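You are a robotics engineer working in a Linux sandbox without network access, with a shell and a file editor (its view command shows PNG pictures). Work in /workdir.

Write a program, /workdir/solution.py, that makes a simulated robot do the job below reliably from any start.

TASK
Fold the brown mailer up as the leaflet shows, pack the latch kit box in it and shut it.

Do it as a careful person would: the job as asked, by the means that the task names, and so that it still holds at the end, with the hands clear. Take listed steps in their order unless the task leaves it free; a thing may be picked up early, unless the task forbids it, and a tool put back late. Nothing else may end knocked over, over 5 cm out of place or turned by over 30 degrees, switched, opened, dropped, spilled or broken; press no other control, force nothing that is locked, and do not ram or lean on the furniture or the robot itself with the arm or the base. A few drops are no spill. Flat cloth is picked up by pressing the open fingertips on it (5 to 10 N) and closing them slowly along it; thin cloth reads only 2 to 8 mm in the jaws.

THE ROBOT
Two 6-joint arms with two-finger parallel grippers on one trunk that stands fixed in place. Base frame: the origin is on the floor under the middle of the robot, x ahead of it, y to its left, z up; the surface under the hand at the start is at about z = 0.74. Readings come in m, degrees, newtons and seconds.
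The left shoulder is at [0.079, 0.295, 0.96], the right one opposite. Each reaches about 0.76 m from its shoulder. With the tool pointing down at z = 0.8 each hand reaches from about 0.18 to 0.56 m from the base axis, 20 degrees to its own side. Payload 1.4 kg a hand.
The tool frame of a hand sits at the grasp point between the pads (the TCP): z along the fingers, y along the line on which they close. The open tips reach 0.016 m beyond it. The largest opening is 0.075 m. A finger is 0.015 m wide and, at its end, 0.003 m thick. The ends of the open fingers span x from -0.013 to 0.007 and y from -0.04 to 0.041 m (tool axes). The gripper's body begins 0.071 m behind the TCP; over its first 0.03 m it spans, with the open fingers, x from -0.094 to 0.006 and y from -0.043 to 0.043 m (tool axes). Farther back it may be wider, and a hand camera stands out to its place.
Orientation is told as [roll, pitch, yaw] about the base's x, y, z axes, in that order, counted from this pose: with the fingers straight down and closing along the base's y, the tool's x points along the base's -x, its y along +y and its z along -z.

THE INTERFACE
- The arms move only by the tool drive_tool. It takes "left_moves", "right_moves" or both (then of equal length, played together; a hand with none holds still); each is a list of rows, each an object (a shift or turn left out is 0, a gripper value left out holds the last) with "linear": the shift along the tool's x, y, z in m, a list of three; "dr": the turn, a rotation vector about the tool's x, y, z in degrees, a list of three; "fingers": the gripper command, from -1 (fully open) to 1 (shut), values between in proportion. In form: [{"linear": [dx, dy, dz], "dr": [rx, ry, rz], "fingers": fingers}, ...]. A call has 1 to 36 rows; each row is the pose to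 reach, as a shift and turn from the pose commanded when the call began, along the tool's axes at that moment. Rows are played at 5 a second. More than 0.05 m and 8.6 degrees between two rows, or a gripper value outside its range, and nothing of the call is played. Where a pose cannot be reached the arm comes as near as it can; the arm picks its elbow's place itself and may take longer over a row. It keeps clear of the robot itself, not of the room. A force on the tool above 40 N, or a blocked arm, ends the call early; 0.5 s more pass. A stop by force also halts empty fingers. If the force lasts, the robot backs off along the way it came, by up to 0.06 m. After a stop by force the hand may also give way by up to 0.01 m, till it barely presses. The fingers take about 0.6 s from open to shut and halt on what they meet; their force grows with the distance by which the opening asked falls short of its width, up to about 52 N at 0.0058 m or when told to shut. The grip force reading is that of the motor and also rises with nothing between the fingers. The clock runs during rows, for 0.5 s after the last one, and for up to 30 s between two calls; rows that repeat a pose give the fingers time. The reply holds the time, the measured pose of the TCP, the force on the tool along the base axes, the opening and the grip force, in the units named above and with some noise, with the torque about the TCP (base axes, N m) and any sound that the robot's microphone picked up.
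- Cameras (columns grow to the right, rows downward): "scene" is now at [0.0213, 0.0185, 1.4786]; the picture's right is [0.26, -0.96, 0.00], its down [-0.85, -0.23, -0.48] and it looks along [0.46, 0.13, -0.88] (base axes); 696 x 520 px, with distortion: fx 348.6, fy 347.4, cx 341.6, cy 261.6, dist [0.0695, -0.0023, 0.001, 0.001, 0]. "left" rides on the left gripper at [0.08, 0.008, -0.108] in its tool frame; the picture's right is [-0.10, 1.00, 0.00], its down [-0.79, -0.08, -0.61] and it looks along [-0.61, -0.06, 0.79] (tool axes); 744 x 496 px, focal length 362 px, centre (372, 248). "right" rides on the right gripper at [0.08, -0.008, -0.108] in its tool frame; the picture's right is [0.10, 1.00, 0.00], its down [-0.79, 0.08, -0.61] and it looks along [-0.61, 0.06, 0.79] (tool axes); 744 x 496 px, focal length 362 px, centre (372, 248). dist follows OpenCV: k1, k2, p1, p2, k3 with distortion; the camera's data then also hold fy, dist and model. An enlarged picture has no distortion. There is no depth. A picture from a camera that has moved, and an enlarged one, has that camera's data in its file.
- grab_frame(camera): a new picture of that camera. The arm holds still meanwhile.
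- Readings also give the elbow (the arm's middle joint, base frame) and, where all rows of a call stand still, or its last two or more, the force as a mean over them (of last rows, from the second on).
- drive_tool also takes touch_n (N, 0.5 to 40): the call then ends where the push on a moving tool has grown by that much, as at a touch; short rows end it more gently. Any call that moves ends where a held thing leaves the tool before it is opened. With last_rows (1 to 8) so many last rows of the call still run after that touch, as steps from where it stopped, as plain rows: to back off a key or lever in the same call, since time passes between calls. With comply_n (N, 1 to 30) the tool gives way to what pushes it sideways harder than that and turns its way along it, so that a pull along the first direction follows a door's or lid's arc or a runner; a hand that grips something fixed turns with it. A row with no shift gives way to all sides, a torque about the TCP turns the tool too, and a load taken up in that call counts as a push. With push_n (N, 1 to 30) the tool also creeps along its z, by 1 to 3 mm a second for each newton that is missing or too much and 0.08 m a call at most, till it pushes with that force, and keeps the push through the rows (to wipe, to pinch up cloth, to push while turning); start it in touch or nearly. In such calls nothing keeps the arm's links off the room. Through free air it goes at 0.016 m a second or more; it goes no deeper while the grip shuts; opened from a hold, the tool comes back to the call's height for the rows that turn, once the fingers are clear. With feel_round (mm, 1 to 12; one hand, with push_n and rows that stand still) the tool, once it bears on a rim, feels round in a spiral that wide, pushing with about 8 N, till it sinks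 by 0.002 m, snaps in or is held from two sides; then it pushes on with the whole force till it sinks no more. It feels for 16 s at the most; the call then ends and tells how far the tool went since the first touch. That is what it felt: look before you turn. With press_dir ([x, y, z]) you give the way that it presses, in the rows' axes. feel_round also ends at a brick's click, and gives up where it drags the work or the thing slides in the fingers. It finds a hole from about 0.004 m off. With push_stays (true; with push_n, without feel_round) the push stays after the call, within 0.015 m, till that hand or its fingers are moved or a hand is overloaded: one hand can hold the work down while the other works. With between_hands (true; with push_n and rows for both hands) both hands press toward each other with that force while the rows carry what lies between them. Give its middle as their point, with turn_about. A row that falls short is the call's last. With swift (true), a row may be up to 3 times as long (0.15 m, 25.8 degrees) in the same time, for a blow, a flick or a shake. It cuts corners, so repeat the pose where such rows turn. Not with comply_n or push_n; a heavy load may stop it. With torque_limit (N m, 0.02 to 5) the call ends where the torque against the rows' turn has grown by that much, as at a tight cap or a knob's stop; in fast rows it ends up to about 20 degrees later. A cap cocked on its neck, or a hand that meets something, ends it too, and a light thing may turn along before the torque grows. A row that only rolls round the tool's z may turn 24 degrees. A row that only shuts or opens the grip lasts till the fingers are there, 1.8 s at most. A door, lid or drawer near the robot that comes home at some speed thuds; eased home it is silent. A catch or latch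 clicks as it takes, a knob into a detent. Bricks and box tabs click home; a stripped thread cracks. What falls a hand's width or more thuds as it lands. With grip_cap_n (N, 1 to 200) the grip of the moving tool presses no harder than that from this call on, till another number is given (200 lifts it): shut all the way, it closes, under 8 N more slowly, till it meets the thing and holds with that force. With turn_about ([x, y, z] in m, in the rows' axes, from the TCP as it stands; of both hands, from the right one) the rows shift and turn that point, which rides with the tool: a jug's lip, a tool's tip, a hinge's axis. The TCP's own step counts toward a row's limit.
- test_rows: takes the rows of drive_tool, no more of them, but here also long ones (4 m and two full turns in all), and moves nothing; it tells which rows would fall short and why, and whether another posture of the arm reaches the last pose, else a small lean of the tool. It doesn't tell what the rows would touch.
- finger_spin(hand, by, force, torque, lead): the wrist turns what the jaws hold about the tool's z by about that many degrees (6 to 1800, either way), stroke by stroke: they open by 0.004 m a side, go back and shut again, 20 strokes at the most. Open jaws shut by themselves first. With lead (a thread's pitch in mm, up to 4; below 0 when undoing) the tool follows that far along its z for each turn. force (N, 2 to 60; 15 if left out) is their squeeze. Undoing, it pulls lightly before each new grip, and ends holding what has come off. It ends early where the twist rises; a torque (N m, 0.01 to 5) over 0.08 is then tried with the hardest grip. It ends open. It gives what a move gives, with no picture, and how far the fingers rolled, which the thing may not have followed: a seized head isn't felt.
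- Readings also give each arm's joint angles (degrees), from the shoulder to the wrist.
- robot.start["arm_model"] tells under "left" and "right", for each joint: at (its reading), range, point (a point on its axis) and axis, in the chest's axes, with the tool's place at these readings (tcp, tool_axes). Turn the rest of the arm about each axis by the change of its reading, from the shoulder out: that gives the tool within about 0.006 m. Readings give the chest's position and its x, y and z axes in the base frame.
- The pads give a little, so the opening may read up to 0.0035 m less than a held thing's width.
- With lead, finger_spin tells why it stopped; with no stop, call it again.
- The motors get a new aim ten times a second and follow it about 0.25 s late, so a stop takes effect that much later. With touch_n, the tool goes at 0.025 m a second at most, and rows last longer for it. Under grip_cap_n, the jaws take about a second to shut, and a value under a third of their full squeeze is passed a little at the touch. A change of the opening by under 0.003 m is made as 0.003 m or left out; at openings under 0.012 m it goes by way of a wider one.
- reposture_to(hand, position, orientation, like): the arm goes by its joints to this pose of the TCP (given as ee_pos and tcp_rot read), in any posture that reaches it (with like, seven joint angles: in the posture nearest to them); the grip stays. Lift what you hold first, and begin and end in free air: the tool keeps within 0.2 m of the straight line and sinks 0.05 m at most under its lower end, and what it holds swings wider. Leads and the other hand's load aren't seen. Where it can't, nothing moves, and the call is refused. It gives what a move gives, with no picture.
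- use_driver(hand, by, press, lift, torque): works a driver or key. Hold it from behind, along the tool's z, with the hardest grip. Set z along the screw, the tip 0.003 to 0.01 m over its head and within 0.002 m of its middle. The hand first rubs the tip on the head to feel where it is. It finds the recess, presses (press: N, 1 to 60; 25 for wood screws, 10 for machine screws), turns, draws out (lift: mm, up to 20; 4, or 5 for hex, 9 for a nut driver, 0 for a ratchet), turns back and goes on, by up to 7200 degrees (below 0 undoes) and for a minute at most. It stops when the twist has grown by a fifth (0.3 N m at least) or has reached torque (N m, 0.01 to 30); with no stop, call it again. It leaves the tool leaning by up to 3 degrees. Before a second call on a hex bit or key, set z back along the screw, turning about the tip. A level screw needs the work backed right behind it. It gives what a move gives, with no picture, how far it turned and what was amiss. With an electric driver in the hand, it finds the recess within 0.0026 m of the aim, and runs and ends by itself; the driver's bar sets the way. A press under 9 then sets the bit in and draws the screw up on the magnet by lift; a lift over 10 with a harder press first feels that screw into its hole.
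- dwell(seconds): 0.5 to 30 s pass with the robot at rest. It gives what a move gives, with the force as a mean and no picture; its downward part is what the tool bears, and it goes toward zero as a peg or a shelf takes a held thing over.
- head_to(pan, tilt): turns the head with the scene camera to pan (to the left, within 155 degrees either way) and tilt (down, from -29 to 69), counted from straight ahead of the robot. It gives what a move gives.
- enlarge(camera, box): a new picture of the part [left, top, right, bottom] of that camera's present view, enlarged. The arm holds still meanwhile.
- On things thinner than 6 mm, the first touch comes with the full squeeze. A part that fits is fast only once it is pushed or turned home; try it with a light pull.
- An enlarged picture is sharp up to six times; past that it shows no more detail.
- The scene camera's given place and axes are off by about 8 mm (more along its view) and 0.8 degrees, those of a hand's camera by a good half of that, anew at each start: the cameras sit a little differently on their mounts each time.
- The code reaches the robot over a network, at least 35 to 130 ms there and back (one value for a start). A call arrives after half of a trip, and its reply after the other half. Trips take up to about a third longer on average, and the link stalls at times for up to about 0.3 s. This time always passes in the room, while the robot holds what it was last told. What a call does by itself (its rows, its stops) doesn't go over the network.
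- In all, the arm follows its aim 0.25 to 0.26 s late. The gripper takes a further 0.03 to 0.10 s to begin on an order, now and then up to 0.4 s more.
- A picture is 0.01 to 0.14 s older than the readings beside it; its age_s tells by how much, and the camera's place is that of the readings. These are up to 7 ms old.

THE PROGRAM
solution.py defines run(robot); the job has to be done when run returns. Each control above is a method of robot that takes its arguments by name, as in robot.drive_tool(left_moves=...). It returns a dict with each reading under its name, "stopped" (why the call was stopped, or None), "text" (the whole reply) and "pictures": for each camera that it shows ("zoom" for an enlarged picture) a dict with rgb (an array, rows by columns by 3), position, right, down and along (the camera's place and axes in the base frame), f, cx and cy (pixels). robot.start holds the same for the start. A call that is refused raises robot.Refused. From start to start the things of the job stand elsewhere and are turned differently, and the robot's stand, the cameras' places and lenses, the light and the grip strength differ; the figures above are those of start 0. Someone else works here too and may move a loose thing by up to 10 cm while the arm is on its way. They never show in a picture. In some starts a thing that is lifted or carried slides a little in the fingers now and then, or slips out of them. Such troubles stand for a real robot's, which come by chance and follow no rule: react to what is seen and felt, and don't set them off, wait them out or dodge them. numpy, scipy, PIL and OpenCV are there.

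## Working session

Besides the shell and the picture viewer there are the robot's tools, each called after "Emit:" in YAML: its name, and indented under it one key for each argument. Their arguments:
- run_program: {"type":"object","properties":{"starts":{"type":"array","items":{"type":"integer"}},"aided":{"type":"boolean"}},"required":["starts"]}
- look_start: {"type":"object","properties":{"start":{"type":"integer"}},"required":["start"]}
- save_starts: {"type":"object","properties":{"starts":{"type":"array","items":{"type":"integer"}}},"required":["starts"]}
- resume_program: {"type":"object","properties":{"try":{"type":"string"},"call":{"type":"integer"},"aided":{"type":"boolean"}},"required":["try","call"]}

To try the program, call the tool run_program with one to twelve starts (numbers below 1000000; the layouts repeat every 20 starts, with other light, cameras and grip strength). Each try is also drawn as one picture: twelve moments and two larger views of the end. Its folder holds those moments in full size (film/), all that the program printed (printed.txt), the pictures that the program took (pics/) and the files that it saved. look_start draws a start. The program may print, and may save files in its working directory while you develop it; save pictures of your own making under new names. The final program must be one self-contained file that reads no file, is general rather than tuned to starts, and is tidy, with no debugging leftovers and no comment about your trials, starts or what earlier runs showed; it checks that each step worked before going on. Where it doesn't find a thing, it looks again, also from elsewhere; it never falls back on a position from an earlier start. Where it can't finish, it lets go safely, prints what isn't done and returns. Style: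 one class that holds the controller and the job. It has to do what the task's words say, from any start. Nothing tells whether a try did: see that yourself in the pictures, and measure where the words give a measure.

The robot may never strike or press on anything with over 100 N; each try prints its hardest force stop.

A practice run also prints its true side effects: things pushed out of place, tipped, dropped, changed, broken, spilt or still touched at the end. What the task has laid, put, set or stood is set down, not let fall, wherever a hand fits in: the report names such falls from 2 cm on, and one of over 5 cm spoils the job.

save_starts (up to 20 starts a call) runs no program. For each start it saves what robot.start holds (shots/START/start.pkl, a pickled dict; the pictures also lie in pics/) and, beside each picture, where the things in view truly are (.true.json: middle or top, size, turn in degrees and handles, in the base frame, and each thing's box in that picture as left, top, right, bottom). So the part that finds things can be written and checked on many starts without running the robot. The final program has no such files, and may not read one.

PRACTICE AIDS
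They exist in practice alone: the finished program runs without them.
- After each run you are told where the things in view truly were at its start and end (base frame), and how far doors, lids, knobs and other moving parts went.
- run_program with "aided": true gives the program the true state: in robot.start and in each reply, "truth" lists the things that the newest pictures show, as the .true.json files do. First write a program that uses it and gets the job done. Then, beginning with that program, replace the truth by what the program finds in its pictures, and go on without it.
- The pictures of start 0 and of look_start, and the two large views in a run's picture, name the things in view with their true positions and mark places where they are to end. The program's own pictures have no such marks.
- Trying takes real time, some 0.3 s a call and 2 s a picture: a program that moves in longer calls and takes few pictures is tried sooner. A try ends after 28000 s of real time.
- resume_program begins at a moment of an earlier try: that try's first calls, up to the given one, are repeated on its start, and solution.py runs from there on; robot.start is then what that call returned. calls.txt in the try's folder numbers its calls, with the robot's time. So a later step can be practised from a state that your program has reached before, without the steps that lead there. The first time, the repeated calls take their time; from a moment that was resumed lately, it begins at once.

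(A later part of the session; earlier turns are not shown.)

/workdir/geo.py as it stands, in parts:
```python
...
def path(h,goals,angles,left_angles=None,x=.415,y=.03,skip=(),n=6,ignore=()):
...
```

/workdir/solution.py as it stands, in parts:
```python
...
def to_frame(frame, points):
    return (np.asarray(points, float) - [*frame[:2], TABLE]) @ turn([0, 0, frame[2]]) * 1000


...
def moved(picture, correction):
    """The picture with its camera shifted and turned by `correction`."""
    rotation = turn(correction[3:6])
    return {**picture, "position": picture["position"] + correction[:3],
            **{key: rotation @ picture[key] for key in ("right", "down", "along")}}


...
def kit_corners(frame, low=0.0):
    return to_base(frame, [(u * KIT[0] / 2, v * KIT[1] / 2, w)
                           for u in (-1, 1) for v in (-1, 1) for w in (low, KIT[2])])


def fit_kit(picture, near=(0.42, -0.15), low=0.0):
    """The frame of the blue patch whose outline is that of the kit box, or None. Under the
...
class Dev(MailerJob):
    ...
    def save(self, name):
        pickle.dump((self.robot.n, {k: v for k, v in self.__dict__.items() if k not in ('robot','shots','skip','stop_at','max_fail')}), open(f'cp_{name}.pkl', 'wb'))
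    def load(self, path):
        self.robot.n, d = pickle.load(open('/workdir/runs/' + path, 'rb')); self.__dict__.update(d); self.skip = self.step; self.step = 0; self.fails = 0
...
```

```bash
cd /workdir; export OMP_NUM_THREADS=1; cat > /tmp/pk.py <<'E'
import sys,json,pickle,glob
sys.path.insert(0,'/workdir')
import solution as S, numpy as np, cv2
from PIL import Image
ims=[]
for d in ('080_start1','080_start6'):
    n,st=pickle.load(open(f'runs/{d}/cp_11.pkl','rb'))
    for f in sorted(glob.glob(f'runs/{d}/pics/*zoom.png'))[-14:]:
        j=json.load(open(f[:-4]+'.json'))
        p={k:np.array(v) if isinstance(v,list) else v for k,v in j.items()}; p['rgb']=np.array(Image.open(f).convert('RGB'))
        p=S.moved(p,st['scene_error'])
        out=[]
        for low in 25,12,0:
            kit=S.fit_kit(p,st['frame'][:2],low)
            out.append(None if kit is None else np.abs(S.to_frame(st['frame'],S.kit_corners(kit)))[:,:2].max(0).round())
        print(f[-30:],round(p['f']),out)
        if p['f']>900: last=p['rgb']
    ims.append(cv2.resize(last,(600,450)))
Image.fromarray(np.hstack(ims)).save('v/a.png')
E
python3 /tmp/pk.py
```

```text
s/080_start1/pics/471_zoom.png 1210 [None, None, None]
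s/080_start1/pics/473_zoom.png 422 [None, array([306., 187.]), array([308., 191.])]
s/080_start1/pics/474_zoom.png 1628 [None, array([306., 185.]), array([308., 189.])]
s/080_start1/pics/476_zoom.png 954 [None, array([306., 185.]), array([308., 189.])]
s/080_start1/pics/482_zoom.png 985 [None, None, None]
s/080_start1/pics/493_zoom.png 1221 [None, None, None]
s/080_start1/pics/495_zoom.png 422 [None, array([305.,  66.]), array([307.,  69.])]
s/080_start1/pics/496_zoom.png 1625 [None, array([305.,  64.]), array([307.,  68.])]
s/080_start1/pics/498_zoom.png 985 [None, array([305.,  61.]), array([306.,  65.])]
s/080_start1/pics/508_zoom.png 422 [array([54., 25.]), array([53., 28.]), None]
s/080_start1/pics/511_zoom.png 374 [array([55., 32.]), array([55., 29.]), None]
s/080_start1/pics/514_zoom.png 349 [array([53., 33.]), array([52., 36.]), None]
s/080_start1/pics/517_zoom.png 362 [array([53., 25.]), None, None]
s/080_start1/pics/518_zoom.png 926 [array([53., 26.]), array([54., 29.]), None]
s/080_start6/pics/315_zoom.png 1092 [None, None, None]
s/080_start6/pics/345_zoom.png 1092 [None, None, None]
s/080_start6/pics/356_zoom.png 1280 [None, None, None]
s/080_start6/pics/359_zoom.png 1259 [None, None, None]
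s/080_start6/pics/380_zoom.png 992 [None, None, None]
s/080_start6/pics/396_zoom.png 1259 [None, None, None]
s/080_start6/pics/398_zoom.png 427 [None, array([319., 172.]), array([320., 177.])]
s/080_start6/pics/399_zoom.png 1870 [None, array([320., 170.]), array([321., 174.])]
s/080_start6/pics/401_zoom.png 1065 [None, array([319., 171.]), array([321., 175.])]
s/080_start6/pics/412_zoom.png 427 [array([55., 28.]), array([55., 27.]), None]
s/080_start6/pics/415_zoom.png 374 [array([53., 27.]), array([53., 28.]), None]
s/080_start6/pics/418_zoom.png 355 [array([56., 27.]), array([56., 28.]), None]
s/080_start6/pics/421_zoom.png 364 [array([53., 28.]), array([52., 27.]), None]
s/080_start6/pics/422_zoom.png 937 [array([54., 29.]), array([53., 26.]), array([53., 28.])]
```

Emit:
run_program:
  starts: [0,1,2,3,4,5,6,7,8,9,10,11]
  aided: true

```text
start 0: the program ran to its end; ended at 968 s after 493 calls; force stops 1, the hardest at 40 N; side effects: none; picture: runs/085_start0/film.png
truly, at the start (base frame, m): brown mailer middle [0.375, 0.164, 0.741], turned -127.0 degrees; latch kit box middle [0.454, -0.119, 0.754], turned -2.0 degrees; brown mailer inside top [0.379, 0.162, 0.743], turned -127.0 degrees; brown mailer front wall middle [0.303, 0.218, 0.741], turned to 0.0 degrees (shut 90.0, open 0.0); brown mailer left front ear middle [0.373, 0.311, 0.741], turned to -0.0 degrees (shut 90.0, open 0.0); brown mailer left outer wall middle [0.45, 0.264, 0.741], turned to -0.0 degrees (shut 90.0, open 0.0); brown mailer right front ear middle [0.234, 0.124, 0.741], turned to -0.0 degrees (shut 90.0, open 0.0); brown mailer right outer wall middle [0.301, 0.064, 0.741], turned to -0.0 degrees (shut 90.0, open 0.0); brown mailer back wall middle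 [0.448, 0.11, 0.741], turned to -0.0 degrees (shut 90.0, open 0.0); brown mailer left wall top middle [0.471, 0.292, 0.741], turned to 0.0 degrees (shut 90.0, open 0.0); brown mailer left back ear middle [0.516, 0.204, 0.741], turned to 0.0 degrees (shut 90.0, open 0.0); brown mailer right wall top middle [0.28, 0.036, 0.741], turned to 0.0 degrees (shut 90.0, open 0.0); brown mailer left inner wall middle [0.491, 0.32, 0.741], turned to 0.0 degrees (shut 90.0, open 0.0); brown mailer right back ear middle [0.378, 0.018, 0.741], turned to 0.0 degrees (shut 90.0, open 0.0); brown mailer right inner wall middle [0.259, 0.008, 0.741], turned to 0.0 degrees (shut 90.0, open 0.0); brown mailer lid middle [0.519, 0.057, 0.741], turned to -0.0 degrees (shut 90.0, open 0.0)
truly, at the end (base frame, m): brown mailer middle [0.419, -0.001, 0.741], turned -92.0 degrees; brown mailer inside top [0.423, -0.001, 0.743], turned -92.0 degrees; ice chest middle [0.517, -0.73, 0.828], turned -90.0 degrees; brown mailer right wall top middle [0.416, -0.091, 0.805], turned to 79.9 degrees (shut 90.0, open 0.0); brown mailer right front ear middle [0.383, -0.09, 0.772], turned to 89.5 degrees (shut 90.0, open 0.0); brown mailer left wall top middle [0.422, 0.089, 0.805], turned to 78.9 degrees (shut 90.0, open 0.0); brown mailer left front ear middle [0.388, 0.09, 0.772], turned to 89.5 degrees (shut 90.0, open 0.0); brown mailer right outer wall middle [0.416, -0.094, 0.773], turned to 89.6 degrees (shut 90.0, open 0.0); brown mailer right inner wall middle [0.416, -0.087, 0.775], turned to 99.3 degrees (shut 90.0, open 0.0); brown mailer left outer wall middle [0.422, 0.092, 0.773], turned to 89.7 degrees (shut 90.0, open 0.0); brown mailer right lid wing middle [0.417, -0.083, 0.779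], turned to 89.4 degrees (shut 90.0, open 0.0); brown mailer left inner wall middle [0.421, 0.085, 0.775], turned to 100.3 degrees (shut 90.0, open 0.0); brown mailer left lid wing middle [0.422, 0.081, 0.779], turned to 89.1 degrees (shut 90.0, open 0.0); brown mailer right back ear middle [0.448, -0.092, 0.771], turned to 89.5 degrees (shut 90.0, open 0.0)
truly, parts that move: brown mailer front wall turns from 90 (shut) to 0 (open) degrees: 0 at the start, 0 to 141.5 on the way, 89.2 at the end; brown mailer left front ear turns from 90 (shut) to 0 (open) degrees: -0 at the start, -13.9 to 146.1 on the way, 89.5 at the end; brown mailer left outer wall turns from 90 (shut) to 0 (open) degrees: -0 at the start, -0.7 to 90.8 on the way, 89.7 at the end; brown mailer right front ear turns from 90 (shut) to 0 (open) degrees: -0 at the start, -13.9 to 143.2 on the way, 89.5 at the end; brown mailer right outer wall turns from 90 (shut) to 0 (open) degrees: -0 at the start, -0.1 to 90.4 on the way, 89.6 at the end; brown mailer back wall turns from 90 (shut) to 0 (open) degrees: -0 at the start, -0.2 to 120.6 on the way, 91.2 at the end; brown mailer left wall top turns from 90 (shut) to 0 (open) degrees: 0 at the start, 0 to 92.4 on the way, 78.9 at the end; brown mailer left back ear turns from 90 (shut) to 0 (open) degrees: 0 at the start, -5.6 to 139.9 on the way, 89.5 at the end
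setback 3 stopped in row 1 (right hand): the force on the tool passed its limit at 40 N (the readings are from after the stop); the commanded pose is now the measured one
retry 3 the front wall is not up
retry 9 the left side wall is not rolled in
DONE

start 1: the program ran to its end; ended at 915 s after 469 calls; force stops 1, the hardest at 40 N; side effects: none; picture: runs/085_start1/film.png
truly, at the start (base frame, m): brown mailer middle [0.339, 0.136, 0.741], turned -118.0 degrees; latch kit box middle [0.332, -0.182, 0.754], turned 139.0 degrees; brown mailer inside top [0.343, 0.134, 0.743], turned -118.0 degrees; brown mailer left front ear middle [0.316, 0.281, 0.741], turned to -0.0 degrees (shut 90.0, open 0.0); brown mailer front wall middle [0.26, 0.179, 0.741], turned to 0.0 degrees (shut 90.0, open 0.0); brown mailer left outer wall middle [0.398, 0.246, 0.741], turned to -0.0 degrees (shut 90.0, open 0.0); brown mailer left wall top middle [0.415, 0.277, 0.741], turned to 0.0 degrees (shut 90.0, open 0.0); brown mailer left inner wall middle [0.431, 0.307, 0.741], turned to 0.0 degrees (shut 90.0, open 0.0); brown mailer left back ear middle [0.473, 0.196, 0.741], turned to 0.0 degrees (shut 90.0, open 0.0); brown mailer right inner wall middle [0.247, -0.035, 0.741], turned to 0.0 degrees (shut 90.0, open 0.0); brown mailer right back ear middle [0.363, -0.008, 0.741], turned to 0.0 degrees (shut 90.0, open 0.0); brown mailer back wall middle [0.419, 0.093, 0.741], turned to -0.0 degrees (shut 90.0, open 0.0); brown mailer right wall top middle [0.263, -0.005, 0.741], turned to 0.0 degrees (shut 90.0, open 0.0); brown mailer right outer wall middle [0.28, 0.026, 0.741], turned to -0.0 degrees (shut 90.0, open 0.0); brown mailer right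 front ear middle [0.206, 0.076, 0.741], turned to -0.0 degrees (shut 90.0, open 0.0); brown mailer right lid wing middle [0.448, -0.042, 0.741], turned to 0.0 degrees (shut 90.0, open 0.0)
truly, at the end (base frame, m): brown mailer middle [0.397, 0.006, 0.741], turned -92.0 degrees; brown mailer inside top [0.401, 0.006, 0.743], turned -92.0 degrees; brown mailer right wall top middle [0.394, -0.084, 0.805], turned to 90.3 degrees (shut 90.0, open 0.0); brown mailer left wall top middle [0.4, 0.096, 0.805], turned to 89.5 degrees (shut 90.0, open 0.0); brown mailer left front ear middle [0.367, 0.097, 0.772], turned to 89.5 degrees (shut 90.0, open 0.0); brown mailer right front ear middle [0.361, -0.083, 0.772], turned to 89.5 degrees (shut 90.0, open 0.0); brown mailer right outer wall middle [0.394, -0.088, 0.773], turned to 89.6 degrees (shut 90.0, open 0.0); brown mailer left outer wall middle [0.401, 0.099, 0.773], turned to 89.6 degrees (shut 90.0, open 0.0); brown mailer right inner wall middle [0.394, -0.081, 0.773], turned to 89.1 degrees (shut 90.0, open 0.0); brown mailer right lid wing middle [0.395, -0.077, 0.779], turned to 89.0 degrees (shut 90.0, open 0.0); brown mailer left inner wall middle [0.4, 0.092, 0.774], turned to 89.9 degrees (shut 90.0, open 0.0); brown mailer left lid wing middle [0.401, 0.088, 0.779], turned to 89.1 degrees (shut 90.0, open 0.0); brown mailer right back ear middle [0.426, -0.085, 0.771], turned to 89.5 degrees (shut 90.0, open 0.0); brown mailer left back ear middle [0.433, 0.095, 0.771], turned to 89.5 degrees (shut 90.0, open 0.0)
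truly, parts that move: brown mailer left front ear turns from 90 (shut) to 0 (open) degrees: -0 at the start, -16.3 to 148.6 on the way, 89.5 at the end; brown mailer front wall turns from 90 (shut) to 0 (open) degrees: 0 at the start, 0 to 142.3 on the way, 89.2 at the end; brown mailer left outer wall turns from 90 (shut) to 0 (open) degrees: -0 at the start, -0.4 to 90.7 on the way, 89.6 at the end; brown mailer left wall top turns from 90 (shut) to 0 (open) degrees: 0 at the start, 0 to 92.5 on the way, 89.5 at the end; brown mailer left inner wall turns from 90 (shut) to 0 (open) degrees: 0 at the start, -0.1 to 101.9 on the way, 89.9 at the end; brown mailer left back ear turns from 90 (shut) to 0 (open) degrees: 0 at the start, -5.8 to 142.9 on the way, 89.5 at the end; brown mailer right inner wall turns from 90 (shut) to 0 (open) degrees: 0 at the start, -0.1 to 107 on the way, 89.1 at the end; brown mailer right back ear turns from 90 (shut) to 0 (open) degrees: 0 at the start, -5.8 to 148.3 on the way, 89.5 at the end
setback 3 stopped in row 7 (right hand): the force on the tool passed its limit at 40 N (the readings are from after the stop); the commanded pose is now the measured one
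retry 3 the front wall is not up
DONE

start 2: the program ran to its end; ended at 974 s after 484 calls; force stops 0; side effects: none; picture: runs/085_start2/film.png
truly, at the start (base frame, m): brown mailer middle [0.313, 0.126, 0.741], turned -106.0 degrees; latch kit box middle [0.363, -0.219, 0.754], turned -92.0 degrees; brown mailer inside top [0.317, 0.125, 0.743], turned -106.0 degrees; brown mailer left outer wall middle [0.348, 0.246, 0.741], turned to -0.0 degrees (shut 90.0, open 0.0); brown mailer left wall top middle [0.358, 0.279, 0.741], turned to 0.0 degrees (shut 90.0, open 0.0); brown mailer left back ear middle [0.431, 0.212, 0.741], turned to 0.0 degrees (shut 90.0, open 0.0); brown mailer back wall middle [0.4, 0.1, 0.741], turned to -0.0 degrees (shut 90.0, open 0.0); brown mailer left front ear middle [0.26, 0.262, 0.741], turned to -0.0 degrees (shut 90.0, open 0.0); brown mailer left inner wall middle [0.367, 0.312, 0.741], turned to 0.0 degrees (shut 90.0, open 0.0); brown mailer front wall middle [0.226, 0.151, 0.741], turned to 0.0 degrees (shut 90.0, open 0.0); brown mailer right inner wall middle [0.258, -0.06, 0.741], turned to 0.0 degrees (shut 90.0, open 0.0); brown mailer right wall top middle [0.268, -0.028, 0.741], turned to 0.0 degrees (shut 90.0, open 0.0); brown mailer right outer wall middle [0.278, 0.006, 0.741], turned to -0.0 degrees (shut 90.0, open 0.0); brown mailer left lid wing middle [0.515, 0.176, 0.741], turned to 0.0 degrees (shut 90.0, open 0.0); brown mailer right back ear middle [0.366, -0.011, 0.741], turned to 0.0 degrees (shut 90.0, open 0.0); brown mailer lid middle [0.485, 0.076, 0.741], turned to -0.0 degrees (shut 90.0, open 0.0)
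truly, at the end (base frame, m): brown mailer middle [0.402, 0.006, 0.741], turned -93.0 degrees; latch kit box middle [0.404, 0.007, 0.757], turned -93.0 degrees; brown mailer inside top [0.406, 0.006, 0.743], turned -93.0 degrees; brown mailer left wall top middle [0.407, 0.096, 0.805], turned to 89.8 degrees (shut 90.0, open 0.0); brown mailer right wall top middle [0.397, -0.084, 0.805], turned to 80.6 degrees (shut 90.0, open 0.0); brown mailer left front ear middle [0.374, 0.098, 0.772], turned to 89.5 degrees (shut 90.0, open 0.0); brown mailer right front ear middle [0.364, -0.082, 0.772], turned to 89.5 degrees (shut 90.0, open 0.0); brown mailer left outer wall middle [0.408, 0.1, 0.773], turned to 89.6 degrees (shut 90.0, open 0.0); brown mailer right outer wall middle [0.397, -0.087, 0.773], turned to 89.6 degrees (shut 90.0, open 0.0); brown mailer left inner wall middle [0.407, 0.093, 0.774], turned to 89.6 degrees (shut 90.0, open 0.0); brown mailer right inner wall middle [0.398, -0.08, 0.775], turned to 98.7 degrees (shut 90.0, open 0.0); brown mailer left lid wing middle [0.407, 0.089, 0.78], turned to 89.0 degrees (shut 90.0, open 0.0); brown mailer right lid wing middle [0.398, -0.076, 0.78], turned to 89.0 degrees (shut 90.0, open 0.0); brown mailer right back ear middle [0.429, -0.085, 0.771], turned to 89.5 degrees (shut 90.0, open 0.0); brown mailer left back ear middle [0.439, 0.095, 0.771], turned to 89.5 degrees (shut 90.0, open 0.0)
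truly, parts that move: brown mailer left outer wall turns from 90 (shut) to 0 (open) degrees: -0 at the start, -0.3 to 90.6 on the way, 89.6 at the end; brown mailer left wall top turns from 90 (shut) to 0 (open) degrees: 0 at the start, 0 to 93.9 on the way, 89.8 at the end; brown mailer left back ear turns from 90 (shut) to 0 (open) degrees: 0 at the start, -3.7 to 143 on the way, 89.5 at the end; brown mailer back wall turns from 90 (shut) to 0 (open) degrees: -0 at the start, -0.1 to 117.9 on the way, 91.2 at the end; brown mailer left front ear turns from 90 (shut) to 0 (open) degrees: -0 at the start, -19.2 to 150.3 on the way, 89.5 at the end; brown mailer left inner wall turns from 90 (shut) to 0 (open) degrees: 0 at the start, 0 to 105.2 on the way, 89.6 at the end; brown mailer front wall turns from 90 (shut) to 0 (open) degrees: 0 at the start, 0 to 143.2 on the way, 89.1 at the end; brown mailer right inner wall turns from 90 (shut) to 0 (open) degrees: 0 at the start, 0 to 109.8 on the way, 98.7 at the end
retry 10 the right side wall is not rolled in
setback 15 the mailer is not as expected
DONE

start 3: the program ran to its end; ended at 915 s after 467 calls; force stops 0; side effects: none; picture: runs/085_start3/film.png
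truly, at the start (base frame, m): brown mailer middle [0.416, 0.082, 0.741], turned -129.0 degrees; latch kit box middle [0.387, -0.187, 0.754], turned 91.0 degrees; brown mailer inside top [0.419, 0.079, 0.743], turned -129.0 degrees; brown mailer front wall middle [0.346, 0.139, 0.741], turned to 0.0 degrees (shut 90.0, open 0.0); brown mailer right front ear middle [0.274, 0.048, 0.741], turned to -0.0 degrees (shut 90.0, open 0.0); brown mailer right inner wall middle [0.293, -0.069, 0.741], turned to 0.0 degrees (shut 90.0, open 0.0); brown mailer right back ear middle [0.412, -0.065, 0.741], turned to 0.0 degrees (shut 90.0, open 0.0); brown mailer right wall top middle [0.315, -0.042, 0.741], turned to 0.0 degrees (shut 90.0, open 0.0); brown mailer right lid wing middle [0.489, -0.114, 0.741], turned to 0.0 degrees (shut 90.0, open 0.0); brown mailer left front ear middle [0.421, 0.228, 0.741], turned to -0.0 degrees (shut 90.0, open 0.0); brown mailer right outer wall middle [0.337, -0.015, 0.741], turned to -0.0 degrees (shut 90.0, open 0.0); brown mailer left outer wall middle [0.495, 0.179, 0.741], turned to -0.0 degrees (shut 90.0, open 0.0); brown mailer back wall middle [0.487, 0.024, 0.741], turned to -0.0 degrees (shut 90.0, open 0.0); brown mailer left wall top middle [0.517, 0.206, 0.741], turned to 0.0 degrees (shut 90.0, open 0.0); brown mailer lid middle [0.555, -0.032, 0.741], turned to -0.0 degrees (shut 90.0, open 0.0); brown mailer left back ear middle [0.559, 0.115, 0.741], turned to 0.0 degrees (shut 90.0, open 0.0)
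truly, at the end (base frame, m): brown mailer middle [0.403, 0.0, 0.741], turned -95.0 degrees; brown mailer inside top [0.407, 0.0, 0.743], turned -95.0 degrees; brown mailer right wall top middle [0.395, -0.09, 0.805], turned to 89.5 degrees (shut 90.0, open 0.0); brown mailer left wall top middle [0.41, 0.09, 0.805], turned to 90.1 degrees (shut 90.0, open 0.0); brown mailer left front ear middle [0.377, 0.093, 0.772], turned to 89.5 degrees (shut 90.0, open 0.0); brown mailer right front ear middle [0.362, -0.087, 0.772], turned to 89.5 degrees (shut 90.0, open 0.0); brown mailer right outer wall middle [0.395, -0.093, 0.773], turned to 89.6 degrees (shut 90.0, open 0.0); ice chest middle [0.467, -0.78, 0.828], turned -90.0 degrees; brown mailer left outer wall middle [0.41, 0.093, 0.773], turned to 89.6 degrees (shut 90.0, open 0.0); brown mailer right inner wall middle [0.396, -0.086, 0.774], turned to 89.8 degrees (shut 90.0, open 0.0); brown mailer right lid wing middle [0.396, -0.081, 0.78], turned to 91.0 degrees (shut 90.0, open 0.0); brown mailer left inner wall middle [0.41, 0.086, 0.774], turned to 89.3 degrees (shut 90.0, open 0.0); brown mailer left lid wing middle [0.41, 0.082, 0.78], turned to 89.0 degrees (shut 90.0, open 0.0); brown mailer right back ear middle [0.427, -0.092, 0.771], turned to 89.5 degrees (shut 90.0, open 0.0)
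truly, parts that move: brown mailer front wall turns from 90 (shut) to 0 (open) degrees: 0 at the start, 0 to 143.7 on the way, 89.1 at the end; brown mailer right front ear turns from 90 (shut) to 0 (open) degrees: -0 at the start, -20.4 to 143.5 on the way, 89.5 at the end; brown mailer right inner wall turns from 90 (shut) to 0 (open) degrees: 0 at the start, -0.1 to 110.5 on the way, 89.8 at the end; brown mailer right back ear turns from 90 (shut) to 0 (open) degrees: 0 at the start, -6.8 to 151.6 on the way, 89.5 at the end; brown mailer right wall top turns from 90 (shut) to 0 (open) degrees: 0 at the start, -0.9 to 98.2 on the way, 89.5 at the end; brown mailer right lid wing turns from 90 (shut) to 0 (open) degrees: 0 at the start, -2 to 152.5 on the way, 91 at the end; brown mailer left front ear turns from 90 (shut) to 0 (open) degrees: -0 at the start, -20.4 to 149.5 on the way, 89.5 at the end; brown mailer right outer wall turns from 90 (shut) to 0 (open) degrees: -0 at the start, -0.1 to 90.4 on the way, 89.6 at the end
DONE

start 4: the program ran to its end; ended at 918 s after 462 calls; force stops 0; side effects: none; picture: runs/085_start4/film.png
truly, at the start (base frame, m): brown mailer middle [0.409, 0.23, 0.741], turned -115.0 degrees; latch kit box middle [0.471, -0.062, 0.754], turned -18.0 degrees; brown mailer inside top [0.412, 0.228, 0.743], turned -115.0 degrees; brown mailer front wall middle [0.327, 0.267, 0.741], turned to 0.0 degrees (shut 90.0, open 0.0); brown mailer left front ear middle [0.377, 0.372, 0.741], turned to -0.0 degrees (shut 90.0, open 0.0); brown mailer right front ear middle [0.279, 0.162, 0.741], turned to -0.0 degrees (shut 90.0, open 0.0); brown mailer left outer wall middle [0.461, 0.343, 0.741],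 turned to -0.0 degrees (shut 90.0, open 0.0); brown mailer right outer wall middle [0.356, 0.116, 0.741], turned to -0.0 degrees (shut 90.0, open 0.0); brown mailer back wall middle [0.491, 0.191, 0.741], turned to -0.0 degrees (shut 90.0, open 0.0); brown mailer left wall top middle [0.476, 0.375, 0.741], turned to 0.0 degrees (shut 90.0, open 0.0); brown mailer right wall top middle [0.341, 0.085, 0.741], turned to 0.0 degrees (shut 90.0, open 0.0); brown mailer left back ear middle [0.538, 0.298, 0.741], turned to 0.0 degrees (shut 90.0, open 0.0); brown mailer left inner wall middle [0.49, 0.406, 0.741], turned to 0.0 degrees (shut 90.0, open 0.0); brown mailer right back ear middle [0.441, 0.087, 0.741], turned to 0.0 degrees (shut 90.0, open 0.0); brown mailer right inner wall middle [0.327, 0.053, 0.741], turned to 0.0 degrees (shut 90.0, open 0.0); brown mailer lid middle [0.571, 0.154, 0.741], turned to -0.0 degrees (shut 90.0, open 0.0)
truly, at the end (base frame, m): brown mailer middle [0.389, -0.005, 0.741], turned -95.0 degrees; brown mailer inside top [0.393, -0.006, 0.743], turned -95.0 degrees; brown mailer right wall top middle [0.381, -0.095, 0.805], turned to 80.9 degrees (shut 90.0, open 0.0); brown mailer right front ear middle [0.348, -0.092, 0.772], turned to 89.5 degrees (shut 90.0, open 0.0); brown mailer left wall top middle [0.397, 0.085, 0.805], turned to 89.0 degrees (shut 90.0, open 0.0); brown mailer left front ear middle [0.364, 0.087, 0.772], turned to 89.5 degrees (shut 90.0, open 0.0); brown mailer right outer wall middle [0.381, -0.098, 0.773], turned to 89.6 degrees (shut 90.0, open 0.0); brown mailer right inner wall middle [0.381, -0.091, 0.775], turned to 98.3 degrees (shut 90.0, open 0.0); brown mailer right lid wing middle [0.382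, -0.087, 0.779], turned to 89.1 degrees (shut 90.0, open 0.0); brown mailer left outer wall middle [0.397, 0.088, 0.773], turned to 89.6 degrees (shut 90.0, open 0.0); ice chest middle [0.517, -0.73, 0.828], turned -90.0 degrees; brown mailer right back ear middle [0.413, -0.098, 0.771], turned to 89.5 degrees (shut 90.0, open 0.0); brown mailer left inner wall middle [0.396, 0.081, 0.774], turned to 90.4 degrees (shut 90.0, open 0.0); brown mailer left lid wing middle [0.396, 0.077, 0.779], turned to 89.1 degrees (shut 90.0, open 0.0)
truly, parts that move: brown mailer front wall turns from 90 (shut) to 0 (open) degrees: 0 at the start, 0 to 142.1 on the way, 89.2 at the end; brown mailer left front ear turns from 90 (shut) to 0 (open) degrees: -0 at the start, -15.2 to 146.7 on the way, 89.5 at the end; brown mailer right front ear turns from 90 (shut) to 0 (open) degrees: -0 at the start, -15.2 to 144.1 on the way, 89.5 at the end; brown mailer left outer wall turns from 90 (shut) to 0 (open) degrees: -0 at the start, -0.3 to 90.7 on the way, 89.6 at the end; brown mailer right outer wall turns from 90 (shut) to 0 (open) degrees: -0 at the start, -0 to 90.4 on the way, 89.6 at the end; brown mailer back wall turns from 90 (shut) to 0 (open) degrees: -0 at the start, -0.2 to 109.6 on the way, 91.2 at the end; brown mailer left wall top turns from 90 (shut) to 0 (open) degrees: 0 at the start, 0 to 92.9 on the way, 89 at the end; brown mailer right wall top turns from 90 (shut) to 0 (open) degrees: 0 at the start, -1 to 99.1 on the way, 80.9 at the end
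retry 9 the left side wall is not rolled in
DONE

start 5: the program ran to its end; ended at 920 s after 469 calls; force stops 1, the hardest at 40 N; side effects: none; picture: runs/085_start5/film.png
truly, at the start (base frame, m): brown mailer middle [0.37, 0.253, 0.741], turned -64.0 degrees; latch kit box middle [0.516, -0.066, 0.754], turned -153.0 degrees; brown mailer inside top [0.374, 0.255, 0.743], turned -64.0 degrees; brown mailer left front ear middle [0.239, 0.317, 0.741], turned to -0.0 degrees (shut 90.0, open 0.0); brown mailer left outer wall middle [0.315, 0.365, 0.741], turned to -0.0 degrees (shut 90.0, open 0.0); brown mailer left wall top middle [0.299, 0.396, 0.741], turned to 0.0 degrees (shut 90.0, open 0.0); brown mailer left inner wall middle [0.284, 0.427, 0.741], turned to 0.0 degrees (shut 90.0, open 0.0); brown mailer front wall middle [0.29, 0.213, 0.741], turned to 0.0 degrees (shut 90.0, open 0.0); brown mailer left back ear middle [0.398, 0.397, 0.741], turned to 0.0 degrees (shut 90.0, open 0.0); brown mailer back wall middle [0.451, 0.293, 0.741], turned to -0.0 degrees (shut 90.0, open 0.0); brown mailer right front ear middle [0.342, 0.109, 0.741], turned to -0.0 degrees (shut 90.0, open 0.0); brown mailer left lid wing middle [0.485, 0.427, 0.741], turned to 0.0 degrees (shut 90.0, open 0.0); brown mailer right outer wall middle [0.426, 0.141, 0.741], turned to -0.0 degrees (shut 90.0, open 0.0); brown mailer lid middle [0.531, 0.333, 0.741], turned to -0.0 degrees (shut 90.0, open 0.0); brown mailer right back ear middle [0.502, 0.189, 0.741], turned to 0.0 degrees (shut 90.0, open 0.0); brown mailer right wall top middle [0.442, 0.11, 0.741], turned to 0.0 degrees (shut 90.0, open 0.0)
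truly, at the end (base frame, m): brown mailer middle [0.396, -0.005, 0.741], turned -94.0 degrees; latch kit box middle [0.399, -0.008, 0.757], turned -94.0 degrees; brown mailer inside top [0.4, -0.006, 0.743], turned -94.0 degrees; brown mailer right wall top middle [0.39, -0.095, 0.805], turned to 89.2 degrees (shut 90.0, open 0.0); brown mailer right front ear middle [0.357, -0.093, 0.772], turned to 89.5 degrees (shut 90.0, open 0.0); brown mailer right outer wall middle [0.39, -0.099, 0.773], turned to 89.6 degrees (shut 90.0, open 0.0); brown mailer left wall top middle [0.403, 0.085, 0.805], turned to 89.8 degrees (shut 90.0, open 0.0); brown mailer left front ear middle [0.37, 0.087, 0.772], turned to 89.5 degrees (shut 90.0, open 0.0); ice chest middle [0.517, -0.73, 0.828], turned -90.0 degrees; brown mailer right inner wall middle [0.391, -0.092, 0.774], turned to 90.1 degrees (shut 90.0, open 0.0); brown mailer right lid wing middle [0.392, -0.087, 0.779], turned to 89.7 degrees (shut 90.0, open 0.0); brown mailer left outer wall middle [0.403, 0.088, 0.773], turned to 89.6 degrees (shut 90.0, open 0.0); brown mailer right back ear middle [0.422, -0.098, 0.771], turned to 89.5 degrees (shut 90.0, open 0.0); brown mailer left inner wall middle [0.402, 0.081, 0.774], turned to 89.5 degrees (shut 90.0, open 0.0); brown mailer left lid wing middle [0.403, 0.077, 0.779], turned to 89.0 degrees (shut 90.0, open 0.0)
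truly, parts that move: brown mailer left front ear turns from 90 (shut) to 0 (open) degrees: -0 at the start, -19.7 to 146 on the way, 89.5 at the end; brown mailer left outer wall turns from 90 (shut) to 0 (open) degrees: -0 at the start, -0.6 to 90.5 on the way, 89.6 at the end; brown mailer left wall top turns from 90 (shut) to 0 (open) degrees: 0 at the start, 0 to 90.9 on the way, 89.8 at the end; brown mailer left inner wall turns from 90 (shut) to 0 (open) degrees: 0 at the start, -0.1 to 106.5 on the way, 89.5 at the end; brown mailer front wall turns from 90 (shut) to 0 (open) degrees: 0 at the start, 0 to 143.5 on the way, 89.3 at the end; brown mailer left back ear turns from 90 (shut) to 0 (open) degrees: 0 at the start, -6.1 to 138 on the way, 89.5 at the end; brown mailer back wall turns from 90 (shut) to 0 (open) degrees: -0 at the start, -0.3 to 110.2 on the way, 91.1 at the end; brown mailer right front ear turns from 90 (shut) to 0 (open) degrees: -0 at the start, -19.7 to 144.7 on the way, 89.5 at the end
setback 3 stopped in row 8 (right hand): the force on the tool passed its limit at 40 N (the readings are from after the stop); the commanded pose is now the measured one
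retry 3 the front wall is not up
DONE

start 6: the program ran to its end; ended at 891 s after 453 calls; force stops 0; side effects: none; picture: runs/085_start6/film.png
truly, at the start (base frame, m): brown mailer middle [0.331, 0.208, 0.741], turned -55.0 degrees; latch kit box middle [0.469, -0.056, 0.754], turned -29.0 degrees; brown mailer inside top [0.334, 0.21, 0.743], turned -55.0 degrees; brown mailer back wall middle [0.405, 0.26, 0.741], turned to -0.0 degrees (shut 90.0, open 0.0); brown mailer left outer wall middle [0.259, 0.31, 0.741], turned to -0.0 degrees (shut 90.0, open 0.0); brown mailer left back ear middle [0.338, 0.354, 0.741], turned to 0.0 degrees (shut 90.0, open 0.0); brown mailer left wall top middle [0.239, 0.339, 0.741], turned to 0.0 degrees (shut 90.0, open 0.0); brown mailer front wall middle [0.257, 0.156, 0.741], turned to 0.0 degrees (shut 90.0, open 0.0); brown mailer left front ear middle [0.191, 0.252, 0.741], turned to -0.0 degrees (shut 90.0, open 0.0); brown mailer left inner wall middle [0.22, 0.367, 0.741], turned to 0.0 degrees (shut 90.0, open 0.0); brown mailer lid middle [0.478, 0.311, 0.741], turned to -0.0 degrees (shut 90.0, open 0.0); brown mailer left lid wing middle [0.418, 0.397, 0.741], turned to 0.0 degrees (shut 90.0, open 0.0); brown mailer right back ear middle [0.47, 0.164, 0.741], turned to 0.0 degrees (shut 90.0, open 0.0); brown mailer right outer wall middle [0.402, 0.105, 0.741], turned to -0.0 degrees (shut 90.0, open 0.0); brown mailer right front ear middle [0.324, 0.062, 0.741], turned to -0.0 degrees (shut 90.0, open 0.0); brown mailer right wall top middle [0.422, 0.077, 0.741], turned to 0.0 degrees (shut 90.0, open 0.0)
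truly, at the end (base frame, m): brown mailer middle [0.404, 0.001, 0.741], turned -93.0 degrees; brown mailer inside top [0.408, 0.001, 0.743], turned -93.0 degrees; ice chest middle [0.467, -0.73, 0.828], turned -90.0 degrees; brown mailer left wall top middle [0.408, 0.091, 0.805], turned to 89.0 degrees (shut 90.0, open 0.0); brown mailer right wall top middle [0.399, -0.089, 0.804], turned to 90.9 degrees (shut 90.0, open 0.0); brown mailer left front ear middle [0.375, 0.092, 0.772], turned to 89.5 degrees (shut 90.0, open 0.0); brown mailer right front ear middle [0.366, -0.088, 0.772], turned to 89.5 degrees (shut 90.0, open 0.0); brown mailer left outer wall middle [0.408, 0.094, 0.773], turned to 89.6 degrees (shut 90.0, open 0.0); brown mailer right outer wall middle [0.399, -0.093, 0.773], turned to 89.6 degrees (shut 90.0, open 0.0); brown mailer left inner wall middle [0.408, 0.087, 0.774], turned to 90.3 degrees (shut 90.0, open 0.0); brown mailer left lid wing middle [0.408, 0.083, 0.781], turned to 89.0 degrees (shut 90.0, open 0.0); brown mailer right inner wall middle [0.399, -0.086, 0.773], turned to 88.4 degrees (shut 90.0, open 0.0); brown mailer right lid wing middle [0.399, -0.082, 0.781], turned to 89.0 degrees (shut 90.0, open 0.0); brown mailer right back ear middle [0.431, -0.091, 0.771], turned to 89.5 degrees (shut 90.0, open 0.0); brown mailer left back ear middle [0.44, 0.089, 0.771], turned to 89.5 degrees (shut 90.0, open 0.0)
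truly, parts that move: brown mailer back wall turns from 90 (shut) to 0 (open) degrees: -0 at the start, -0.2 to 120 on the way, 91.2 at the end; brown mailer left outer wall turns from 90 (shut) to 0 (open) degrees: -0 at the start, -0.3 to 90.7 on the way, 89.6 at the end; brown mailer left back ear turns from 90 (shut) to 0 (open) degrees: 0 at the start, -5.1 to 144 on the way, 89.5 at the end; brown mailer left wall top turns from 90 (shut) to 0 (open) degrees: 0 at the start, 0 to 90.3 on the way, 89 at the end; brown mailer front wall turns from 90 (shut) to 0 (open) degrees: 0 at the start, 0 to 141.6 on the way, 89.1 at the end; brown mailer left front ear turns from 90 (shut) to 0 (open) degrees: -0 at the start, -13.9 to 145.8 on the way, 89.5 at the end; brown mailer left inner wall turns from 90 (shut) to 0 (open) degrees: 0 at the start, -0.1 to 105.6 on the way, 90.3 at the end; brown mailer lid turns from 90 (shut) to 0 (open) degrees: -0 at the start, -2.7 to 89.4 on the way, 89.4 at the end
DONE

start 7: the program ran to its end; ended at 972 s after 466 calls; force stops 0; side effects: none; picture: runs/085_start7/film.png
truly, at the start (base frame, m): brown mailer middle [0.33, 0.276, 0.741], turned -106.0 degrees; latch kit box middle [0.466, -0.005, 0.754], turned -45.0 degrees; brown mailer inside top [0.334, 0.275, 0.743], turned -106.0 degrees; brown mailer front wall middle [0.243, 0.301, 0.741], turned to 0.0 degrees (shut 90.0, open 0.0); brown mailer left front ear middle [0.276, 0.412, 0.741], turned to -0.0 degrees (shut 90.0, open 0.0); brown mailer left outer wall middle [0.364, 0.396, 0.741], turned to -0.0 degrees (shut 90.0, open 0.0); brown mailer left wall top middle [0.373, 0.43, 0.741], turned to 0.0 degrees (shut 90.0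, open 0.0); brown mailer left back ear middle [0.447, 0.364, 0.741], turned to 0.0 degrees (shut 90.0, open 0.0); brown mailer back wall middle [0.417, 0.251, 0.741], turned to -0.0 degrees (shut 90.0, open 0.0); brown mailer left inner wall middle [0.383, 0.463, 0.741], turned to 0.0 degrees (shut 90.0, open 0.0); brown mailer right front ear middle [0.212, 0.189, 0.741], turned to -0.0 degrees (shut 90.0, open 0.0); brown mailer right outer wall middle [0.296, 0.156, 0.741], turned to -0.0 degrees (shut 90.0, open 0.0); brown mailer right back ear middle [0.384, 0.14, 0.741], turned to 0.0 degrees (shut 90.0, open 0.0); brown mailer right wall top middle [0.286, 0.122, 0.741], turned to 0.0 degrees (shut 90.0, open 0.0); brown mailer left lid wing middle [0.532, 0.329, 0.741], turned to 0.0 degrees (shut 90.0, open 0.0); brown mailer lid middle [0.503, 0.227, 0.741], turned to -0.0 degrees (shut 90.0, open 0.0)
truly, at the end (base frame, m): brown mailer middle [0.39, 0.0, 0.741], turned -93.0 degrees; brown mailer inside top [0.394, -0.001, 0.743], turned -93.0 degrees; ice chest middle [0.467, -0.68, 0.828], turned -90.0 degrees; brown mailer right wall top middle [0.384, -0.091, 0.805], turned to 89.5 degrees (shut 90.0, open 0.0); brown mailer left wall top middle [0.395, 0.09, 0.805], turned to 79.3 degrees (shut 90.0, open 0.0); brown mailer right front ear middle [0.351, -0.088, 0.772], turned to 89.5 degrees (shut 90.0, open 0.0); brown mailer left front ear middle [0.362, 0.091, 0.772], turned to 89.5 degrees (shut 90.0, open 0.0); brown mailer right outer wall middle [0.384, -0.094, 0.773], turned to 89.6 degrees (shut 90.0, open 0.0); brown mailer left outer wall middle [0.395, 0.093, 0.773], turned to 89.7 degrees (shut 90.0, open 0.0); brown mailer right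 inner wall middle [0.384, -0.087, 0.774], turned to 89.8 degrees (shut 90.0, open 0.0); brown mailer right lid wing middle [0.385, -0.083, 0.779], turned to 89.1 degrees (shut 90.0, open 0.0); brown mailer left inner wall middle [0.395, 0.086, 0.775], turned to 99.9 degrees (shut 90.0, open 0.0); brown mailer left lid wing middle [0.395, 0.082, 0.779], turned to 89.1 degrees (shut 90.0, open 0.0); brown mailer right back ear middle [0.416, -0.092, 0.771], turned to 89.5 degrees (shut 90.0, open 0.0)
truly, parts that move: brown mailer front wall turns from 90 (shut) to 0 (open) degrees: 0 at the start, 0 to 141.9 on the way, 89.2 at the end; brown mailer left front ear turns from 90 (shut) to 0 (open) degrees: -0 at the start, -14.7 to 145.1 on the way, 89.5 at the end; brown mailer left outer wall turns from 90 (shut) to 0 (open) degrees: -0 at the start, -0.4 to 90.7 on the way, 89.7 at the end; brown mailer left wall top turns from 90 (shut) to 0 (open) degrees: 0 at the start, 0 to 87.5 on the way, 79.3 at the end; brown mailer left back ear turns from 90 (shut) to 0 (open) degrees: 0 at the start, -5.3 to 138.7 on the way, 89.5 at the end; brown mailer back wall turns from 90 (shut) to 0 (open) degrees: -0 at the start, -0.2 to 108.9 on the way, 91.2 at the end; brown mailer left inner wall turns from 90 (shut) to 0 (open) degrees: 0 at the start, -0.1 to 107.8 on the way, 99.9 at the end; brown mailer right front ear turns from 90 (shut) to 0 (open) degrees: -0 at the start, -14.7 to 142.9 on the way, 89.5 at the end
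retry 9 the left side wall is not rolled in
DONE

start 8: the program ran to its end; ended at 887 s after 450 calls; force stops 0; side effects: none; picture: runs/085_start8/film.png
truly, at the start (base frame, m): brown mailer middle [0.363, 0.203, 0.741], turned -103.0 degrees; latch kit box middle [0.403, -0.169, 0.754], turned -32.0 degrees; brown mailer inside top [0.367, 0.202, 0.743], turned -103.0 degrees; brown mailer right inner wall middle [0.32, 0.013, 0.741], turned to 0.0 degrees (shut 90.0, open 0.0); brown mailer front wall middle [0.275, 0.222, 0.741], turned to 0.0 degrees (shut 90.0, open 0.0); brown mailer left front ear middle [0.301, 0.336, 0.741], turned to -0.0 degrees (shut 90.0, open 0.0); brown mailer right wall top middle [0.328, 0.047, 0.741], turned to 0.0 degrees (shut 90.0, open 0.0); brown mailer left outer wall middle [0.39, 0.325, 0.741], turned to -0.0 degrees (shut 90.0, open 0.0); brown mailer right outer wall middle [0.336, 0.081, 0.741], turned to -0.0 degrees (shut 90.0, open 0.0); brown mailer right front ear middle [0.25, 0.109, 0.741], turned to -0.0 degrees (shut 90.0, open 0.0); brown mailer left wall top middle [0.398, 0.359, 0.741], turned to 0.0 degrees (shut 90.0, open 0.0); brown mailer left inner wall middle [0.406, 0.392, 0.741], turned to 0.0 degrees (shut 90.0, open 0.0); brown mailer right back ear middle [0.424, 0.07, 0.741], turned to 0.0 degrees (shut 90.0, open 0.0); brown mailer left back ear middle [0.476, 0.296, 0.741], turned to 0.0 degrees (shut 90.0, open 0.0); brown mailer back wall middle [0.451, 0.183, 0.741], turned to -0.0 degrees (shut 90.0, open 0.0); brown mailer right lid wing middle [0.516, 0.06, 0.741], turned to 0.0 degrees (shut 90.0, open 0.0)
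truly, at the end (base frame, m): brown mailer middle [0.423, -0.003, 0.741], turned -94.0 degrees; brown mailer inside top [0.427, -0.004, 0.743], turned -94.0 degrees; brown mailer right wall top middle [0.416, -0.093, 0.805], turned to 81.1 degrees (shut 90.0, open 0.0); ice chest middle [0.467, -0.78, 0.828], turned -90.0 degrees; brown mailer right front ear middle [0.383, -0.091, 0.772], turned to 89.5 degrees (shut 90.0, open 0.0); brown mailer left wall top middle [0.429, 0.087, 0.805], turned to 84.3 degrees (shut 90.0, open 0.0); brown mailer left front ear middle [0.396, 0.089, 0.772], turned to 89.5 degrees (shut 90.0, open 0.0); brown mailer right outer wall middle [0.416, -0.096, 0.773], turned to 89.6 degrees (shut 90.0, open 0.0); brown mailer right inner wall middle [0.416, -0.089, 0.775], turned to 98.2 degrees (shut 90.0, open 0.0); brown mailer left outer wall middle [0.429, 0.09, 0.773], turned to 89.6 degrees (shut 90.0, open 0.0); brown mailer right lid wing middle [0.417, -0.084, 0.779], turned to 92.2 degrees (shut 90.0, open 0.0); brown mailer left inner wall middle [0.429, 0.083, 0.774], turned to 95.0 degrees (shut 90.0, open 0.0); brown mailer left lid wing middle [0.429, 0.079, 0.779], turned to 89.1 degrees (shut 90.0, open 0.0); brown mailer right back ear middle [0.448, -0.095, 0.771], turned to 89.5 degrees (shut 90.0, open 0.0)
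truly, parts that move: brown mailer right inner wall turns from 90 (shut) to 0 (open) degrees: 0 at the start, 0 to 99.2 on the way, 98.2 at the end; brown mailer front wall turns from 90 (shut) to 0 (open) degrees: 0 at the start, 0 to 142.6 on the way, 89.2 at the end; brown mailer left front ear turns from 90 (shut) to 0 (open) degrees: -0 at the start, -17.4 to 145.2 on the way, 89.5 at the end; brown mailer right wall top turns from 90 (shut) to 0 (open) degrees: 0 at the start, -0.8 to 98.2 on the way, 81.1 at the end; brown mailer left outer wall turns from 90 (shut) to 0 (open) degrees: -0 at the start, -0.6 to 90.6 on the way, 89.6 at the end; brown mailer right outer wall turns from 90 (shut) to 0 (open) degrees: -0 at the start, -0.1 to 90.4 on the way, 89.6 at the end; brown mailer right front ear turns from 90 (shut) to 0 (open) degrees: -0 at the start, -17.4 to 142.1 on the way, 89.5 at the end; brown mailer left wall top turns from 90 (shut) to 0 (open) degrees: 0 at the start, 0 to 94.6 on the way, 84.3 at the end
DONE

start 9: the program ran to its end; ended at 954 s after 459 calls; force stops 0; side effects: none; picture: runs/085_start9/film.png
truly, at the start (base frame, m): brown mailer middle [0.45, 0.2, 0.741], turned -90.0 degrees; latch kit box middle [0.556, -0.176, 0.754], turned -65.0 degrees; brown mailer inside top [0.454, 0.2, 0.743], turned -90.0 degrees; brown mailer front wall middle [0.359, 0.2, 0.741], turned to 0.0 degrees (shut 90.0, open 0.0); brown mailer left front ear middle [0.361, 0.317, 0.741], turned to -0.0 degrees (shut 90.0, open 0.0); brown mailer left outer wall middle [0.45, 0.325, 0.741], turned to -0.0 degrees (shut 90.0, open 0.0); brown mailer right front ear middle [0.36, 0.084, 0.741], turned to -0.0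 degrees (shut 90.0, open 0.0); brown mailer left wall top middle [0.451, 0.36, 0.741], turned to 0.0 degrees (shut 90.0, open 0.0); brown mailer left inner wall middle [0.451, 0.394, 0.741], turned to 0.0 degrees (shut 90.0, open 0.0); brown mailer right outer wall middle [0.449, 0.075, 0.741], turned to -0.0 degrees (shut 90.0, open 0.0); brown mailer back wall middle [0.54, 0.199, 0.741], turned to -0.0 degrees (shut 90.0, open 0.0); brown mailer left back ear middle [0.54, 0.315, 0.741], turned to 0.0 degrees (shut 90.0, open 0.0); brown mailer right wall top middle [0.448, 0.04, 0.741], turned to 0.0 degrees (shut 90.0, open 0.0); brown mailer right inner wall middle [0.448, 0.006, 0.741], turned to 0.0 degrees (shut 90.0, open 0.0); brown mailer right back ear middle [0.538, 0.083, 0.741], turned to 0.0 degrees (shut 90.0, open 0.0); brown mailer lid middle [0.629, 0.199, 0.741], turned to -0.0 degrees (shut 90.0, open 0.0)
truly, at the end (base frame, m): brown mailer middle [0.397, -0.081, 0.741], turned -77.0 degrees; latch kit box middle [0.399, -0.079, 0.757], turned -76.0 degrees; brown mailer inside top [0.401, -0.08, 0.743], turned -77.0 degrees; brown mailer right lid wing middle [0.421, -0.159, 0.838], turned to 89.6 degrees (shut 90.0, open 0.0); brown mailer right front ear middle [0.385, -0.176, 0.772], turned to 89.5 degrees (shut 90.0, open 0.0); brown mailer right wall top middle [0.417, -0.168, 0.805], turned to 85.6 degrees (shut 90.0, open 0.0); brown mailer right outer wall middle [0.418, -0.172, 0.773], turned to 89.6 degrees (shut 90.0, open 0.0); brown mailer right inner wall middle [0.417, -0.165, 0.774], turned to 93.7 degrees (shut 90.0, open 0.0); brown mailer tuck flap middle [0.363, -0.089, 0.886], turned to 76.3 degrees (shut 90.0, open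 0.0); brown mailer right back ear middle [0.449, -0.161, 0.772], turned to 89.5 degrees (shut 90.0, open 0.0); brown mailer front wall middle [0.339, -0.094, 0.773], turned to 89.7 degrees (shut 90.0, open 0.0); brown mailer lid middle [0.421, -0.075, 0.851], turned to 35.8 degrees (shut 90.0, open 0.0)
truly, parts that move: brown mailer front wall turns from 90 (shut) to 0 (open) degrees: 0 at the start, 0 to 142.6 on the way, 89.7 at the end; brown mailer left front ear turns from 90 (shut) to 0 (open) degrees: -0 at the start, -17.3 to 151 on the way, 89.5 at the end; brown mailer left outer wall turns from 90 (shut) to 0 (open) degrees: -0 at the start, -0.6 to 90.7 on the way, 89.6 at the end; brown mailer right front ear turns from 90 (shut) to 0 (open) degrees: -0 at the start, -17.3 to 143.5 on the way, 89.5 at the end; brown mailer left wall top turns from 90 (shut) to 0 (open) degrees: 0 at the start, 0 to 91.5 on the way, 90.2 at the end; brown mailer left inner wall turns from 90 (shut) to 0 (open) degrees: 0 at the start, -0.1 to 110 on the way, 89.1 at the end; brown mailer right outer wall turns from 90 (shut) to 0 (open) degrees: -0 at the start, -0.1 to 90.4 on the way, 89.6 at the end; brown mailer back wall turns from 90 (shut) to 0 (open) degrees: -0 at the start, -0.1 to 110.5 on the way, 91 at the end
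setback 15 the mailer is not as expected
DONE

start 10: the program ran to its end; ended at 879 s after 454 calls; force stops 0; side effects: none; picture: runs/085_start10/film.png
truly, at the start (base frame, m): brown mailer middle [0.302, 0.144, 0.741], turned -108.0 degrees; latch kit box middle [0.464, -0.164, 0.754], turned -104.0 degrees; brown mailer inside top [0.306, 0.143, 0.743], turned -108.0 degrees; brown mailer front wall middle [0.216, 0.172, 0.741], turned to 0.0 degrees (shut 90.0, open 0.0); brown mailer left outer wall middle [0.341, 0.263, 0.741], turned to -0.0 degrees (shut 90.0, open 0.0); brown mailer left front ear middle [0.253, 0.282, 0.741], turned to -0.0 degrees (shut 90.0, open 0.0); brown mailer back wall middle [0.389, 0.116, 0.741], turned to -0.0 degrees (shut 90.0, open 0.0); brown mailer left wall top middle [0.351, 0.296, 0.741], turned to 0.0 degrees (shut 90.0, open 0.0); brown mailer left back ear middle [0.423, 0.227, 0.741], turned to 0.0 degrees (shut 90.0, open 0.0); brown mailer right front ear middle [0.182, 0.061, 0.741], turned to -0.0 degrees (shut 90.0, open 0.0); brown mailer right outer wall middle [0.264, 0.025, 0.741], turned to -0.0 degrees (shut 90.0, open 0.0); brown mailer left inner wall middle [0.362, 0.329, 0.741], turned to 0.0 degrees (shut 90.0, open 0.0); brown mailer right back ear middle [0.352, 0.006, 0.741], turned to 0.0 degrees (shut 90.0, open 0.0); brown mailer right wall top middle [0.253, -0.008, 0.741], turned to 0.0 degrees (shut 90.0, open 0.0); brown mailer lid middle [0.473, 0.089, 0.741], turned to -0.0 degrees (shut 90.0, open 0.0); brown mailer right inner wall middle [0.243, -0.041, 0.741], turned to 0.0 degrees (shut 90.0, open 0.0)
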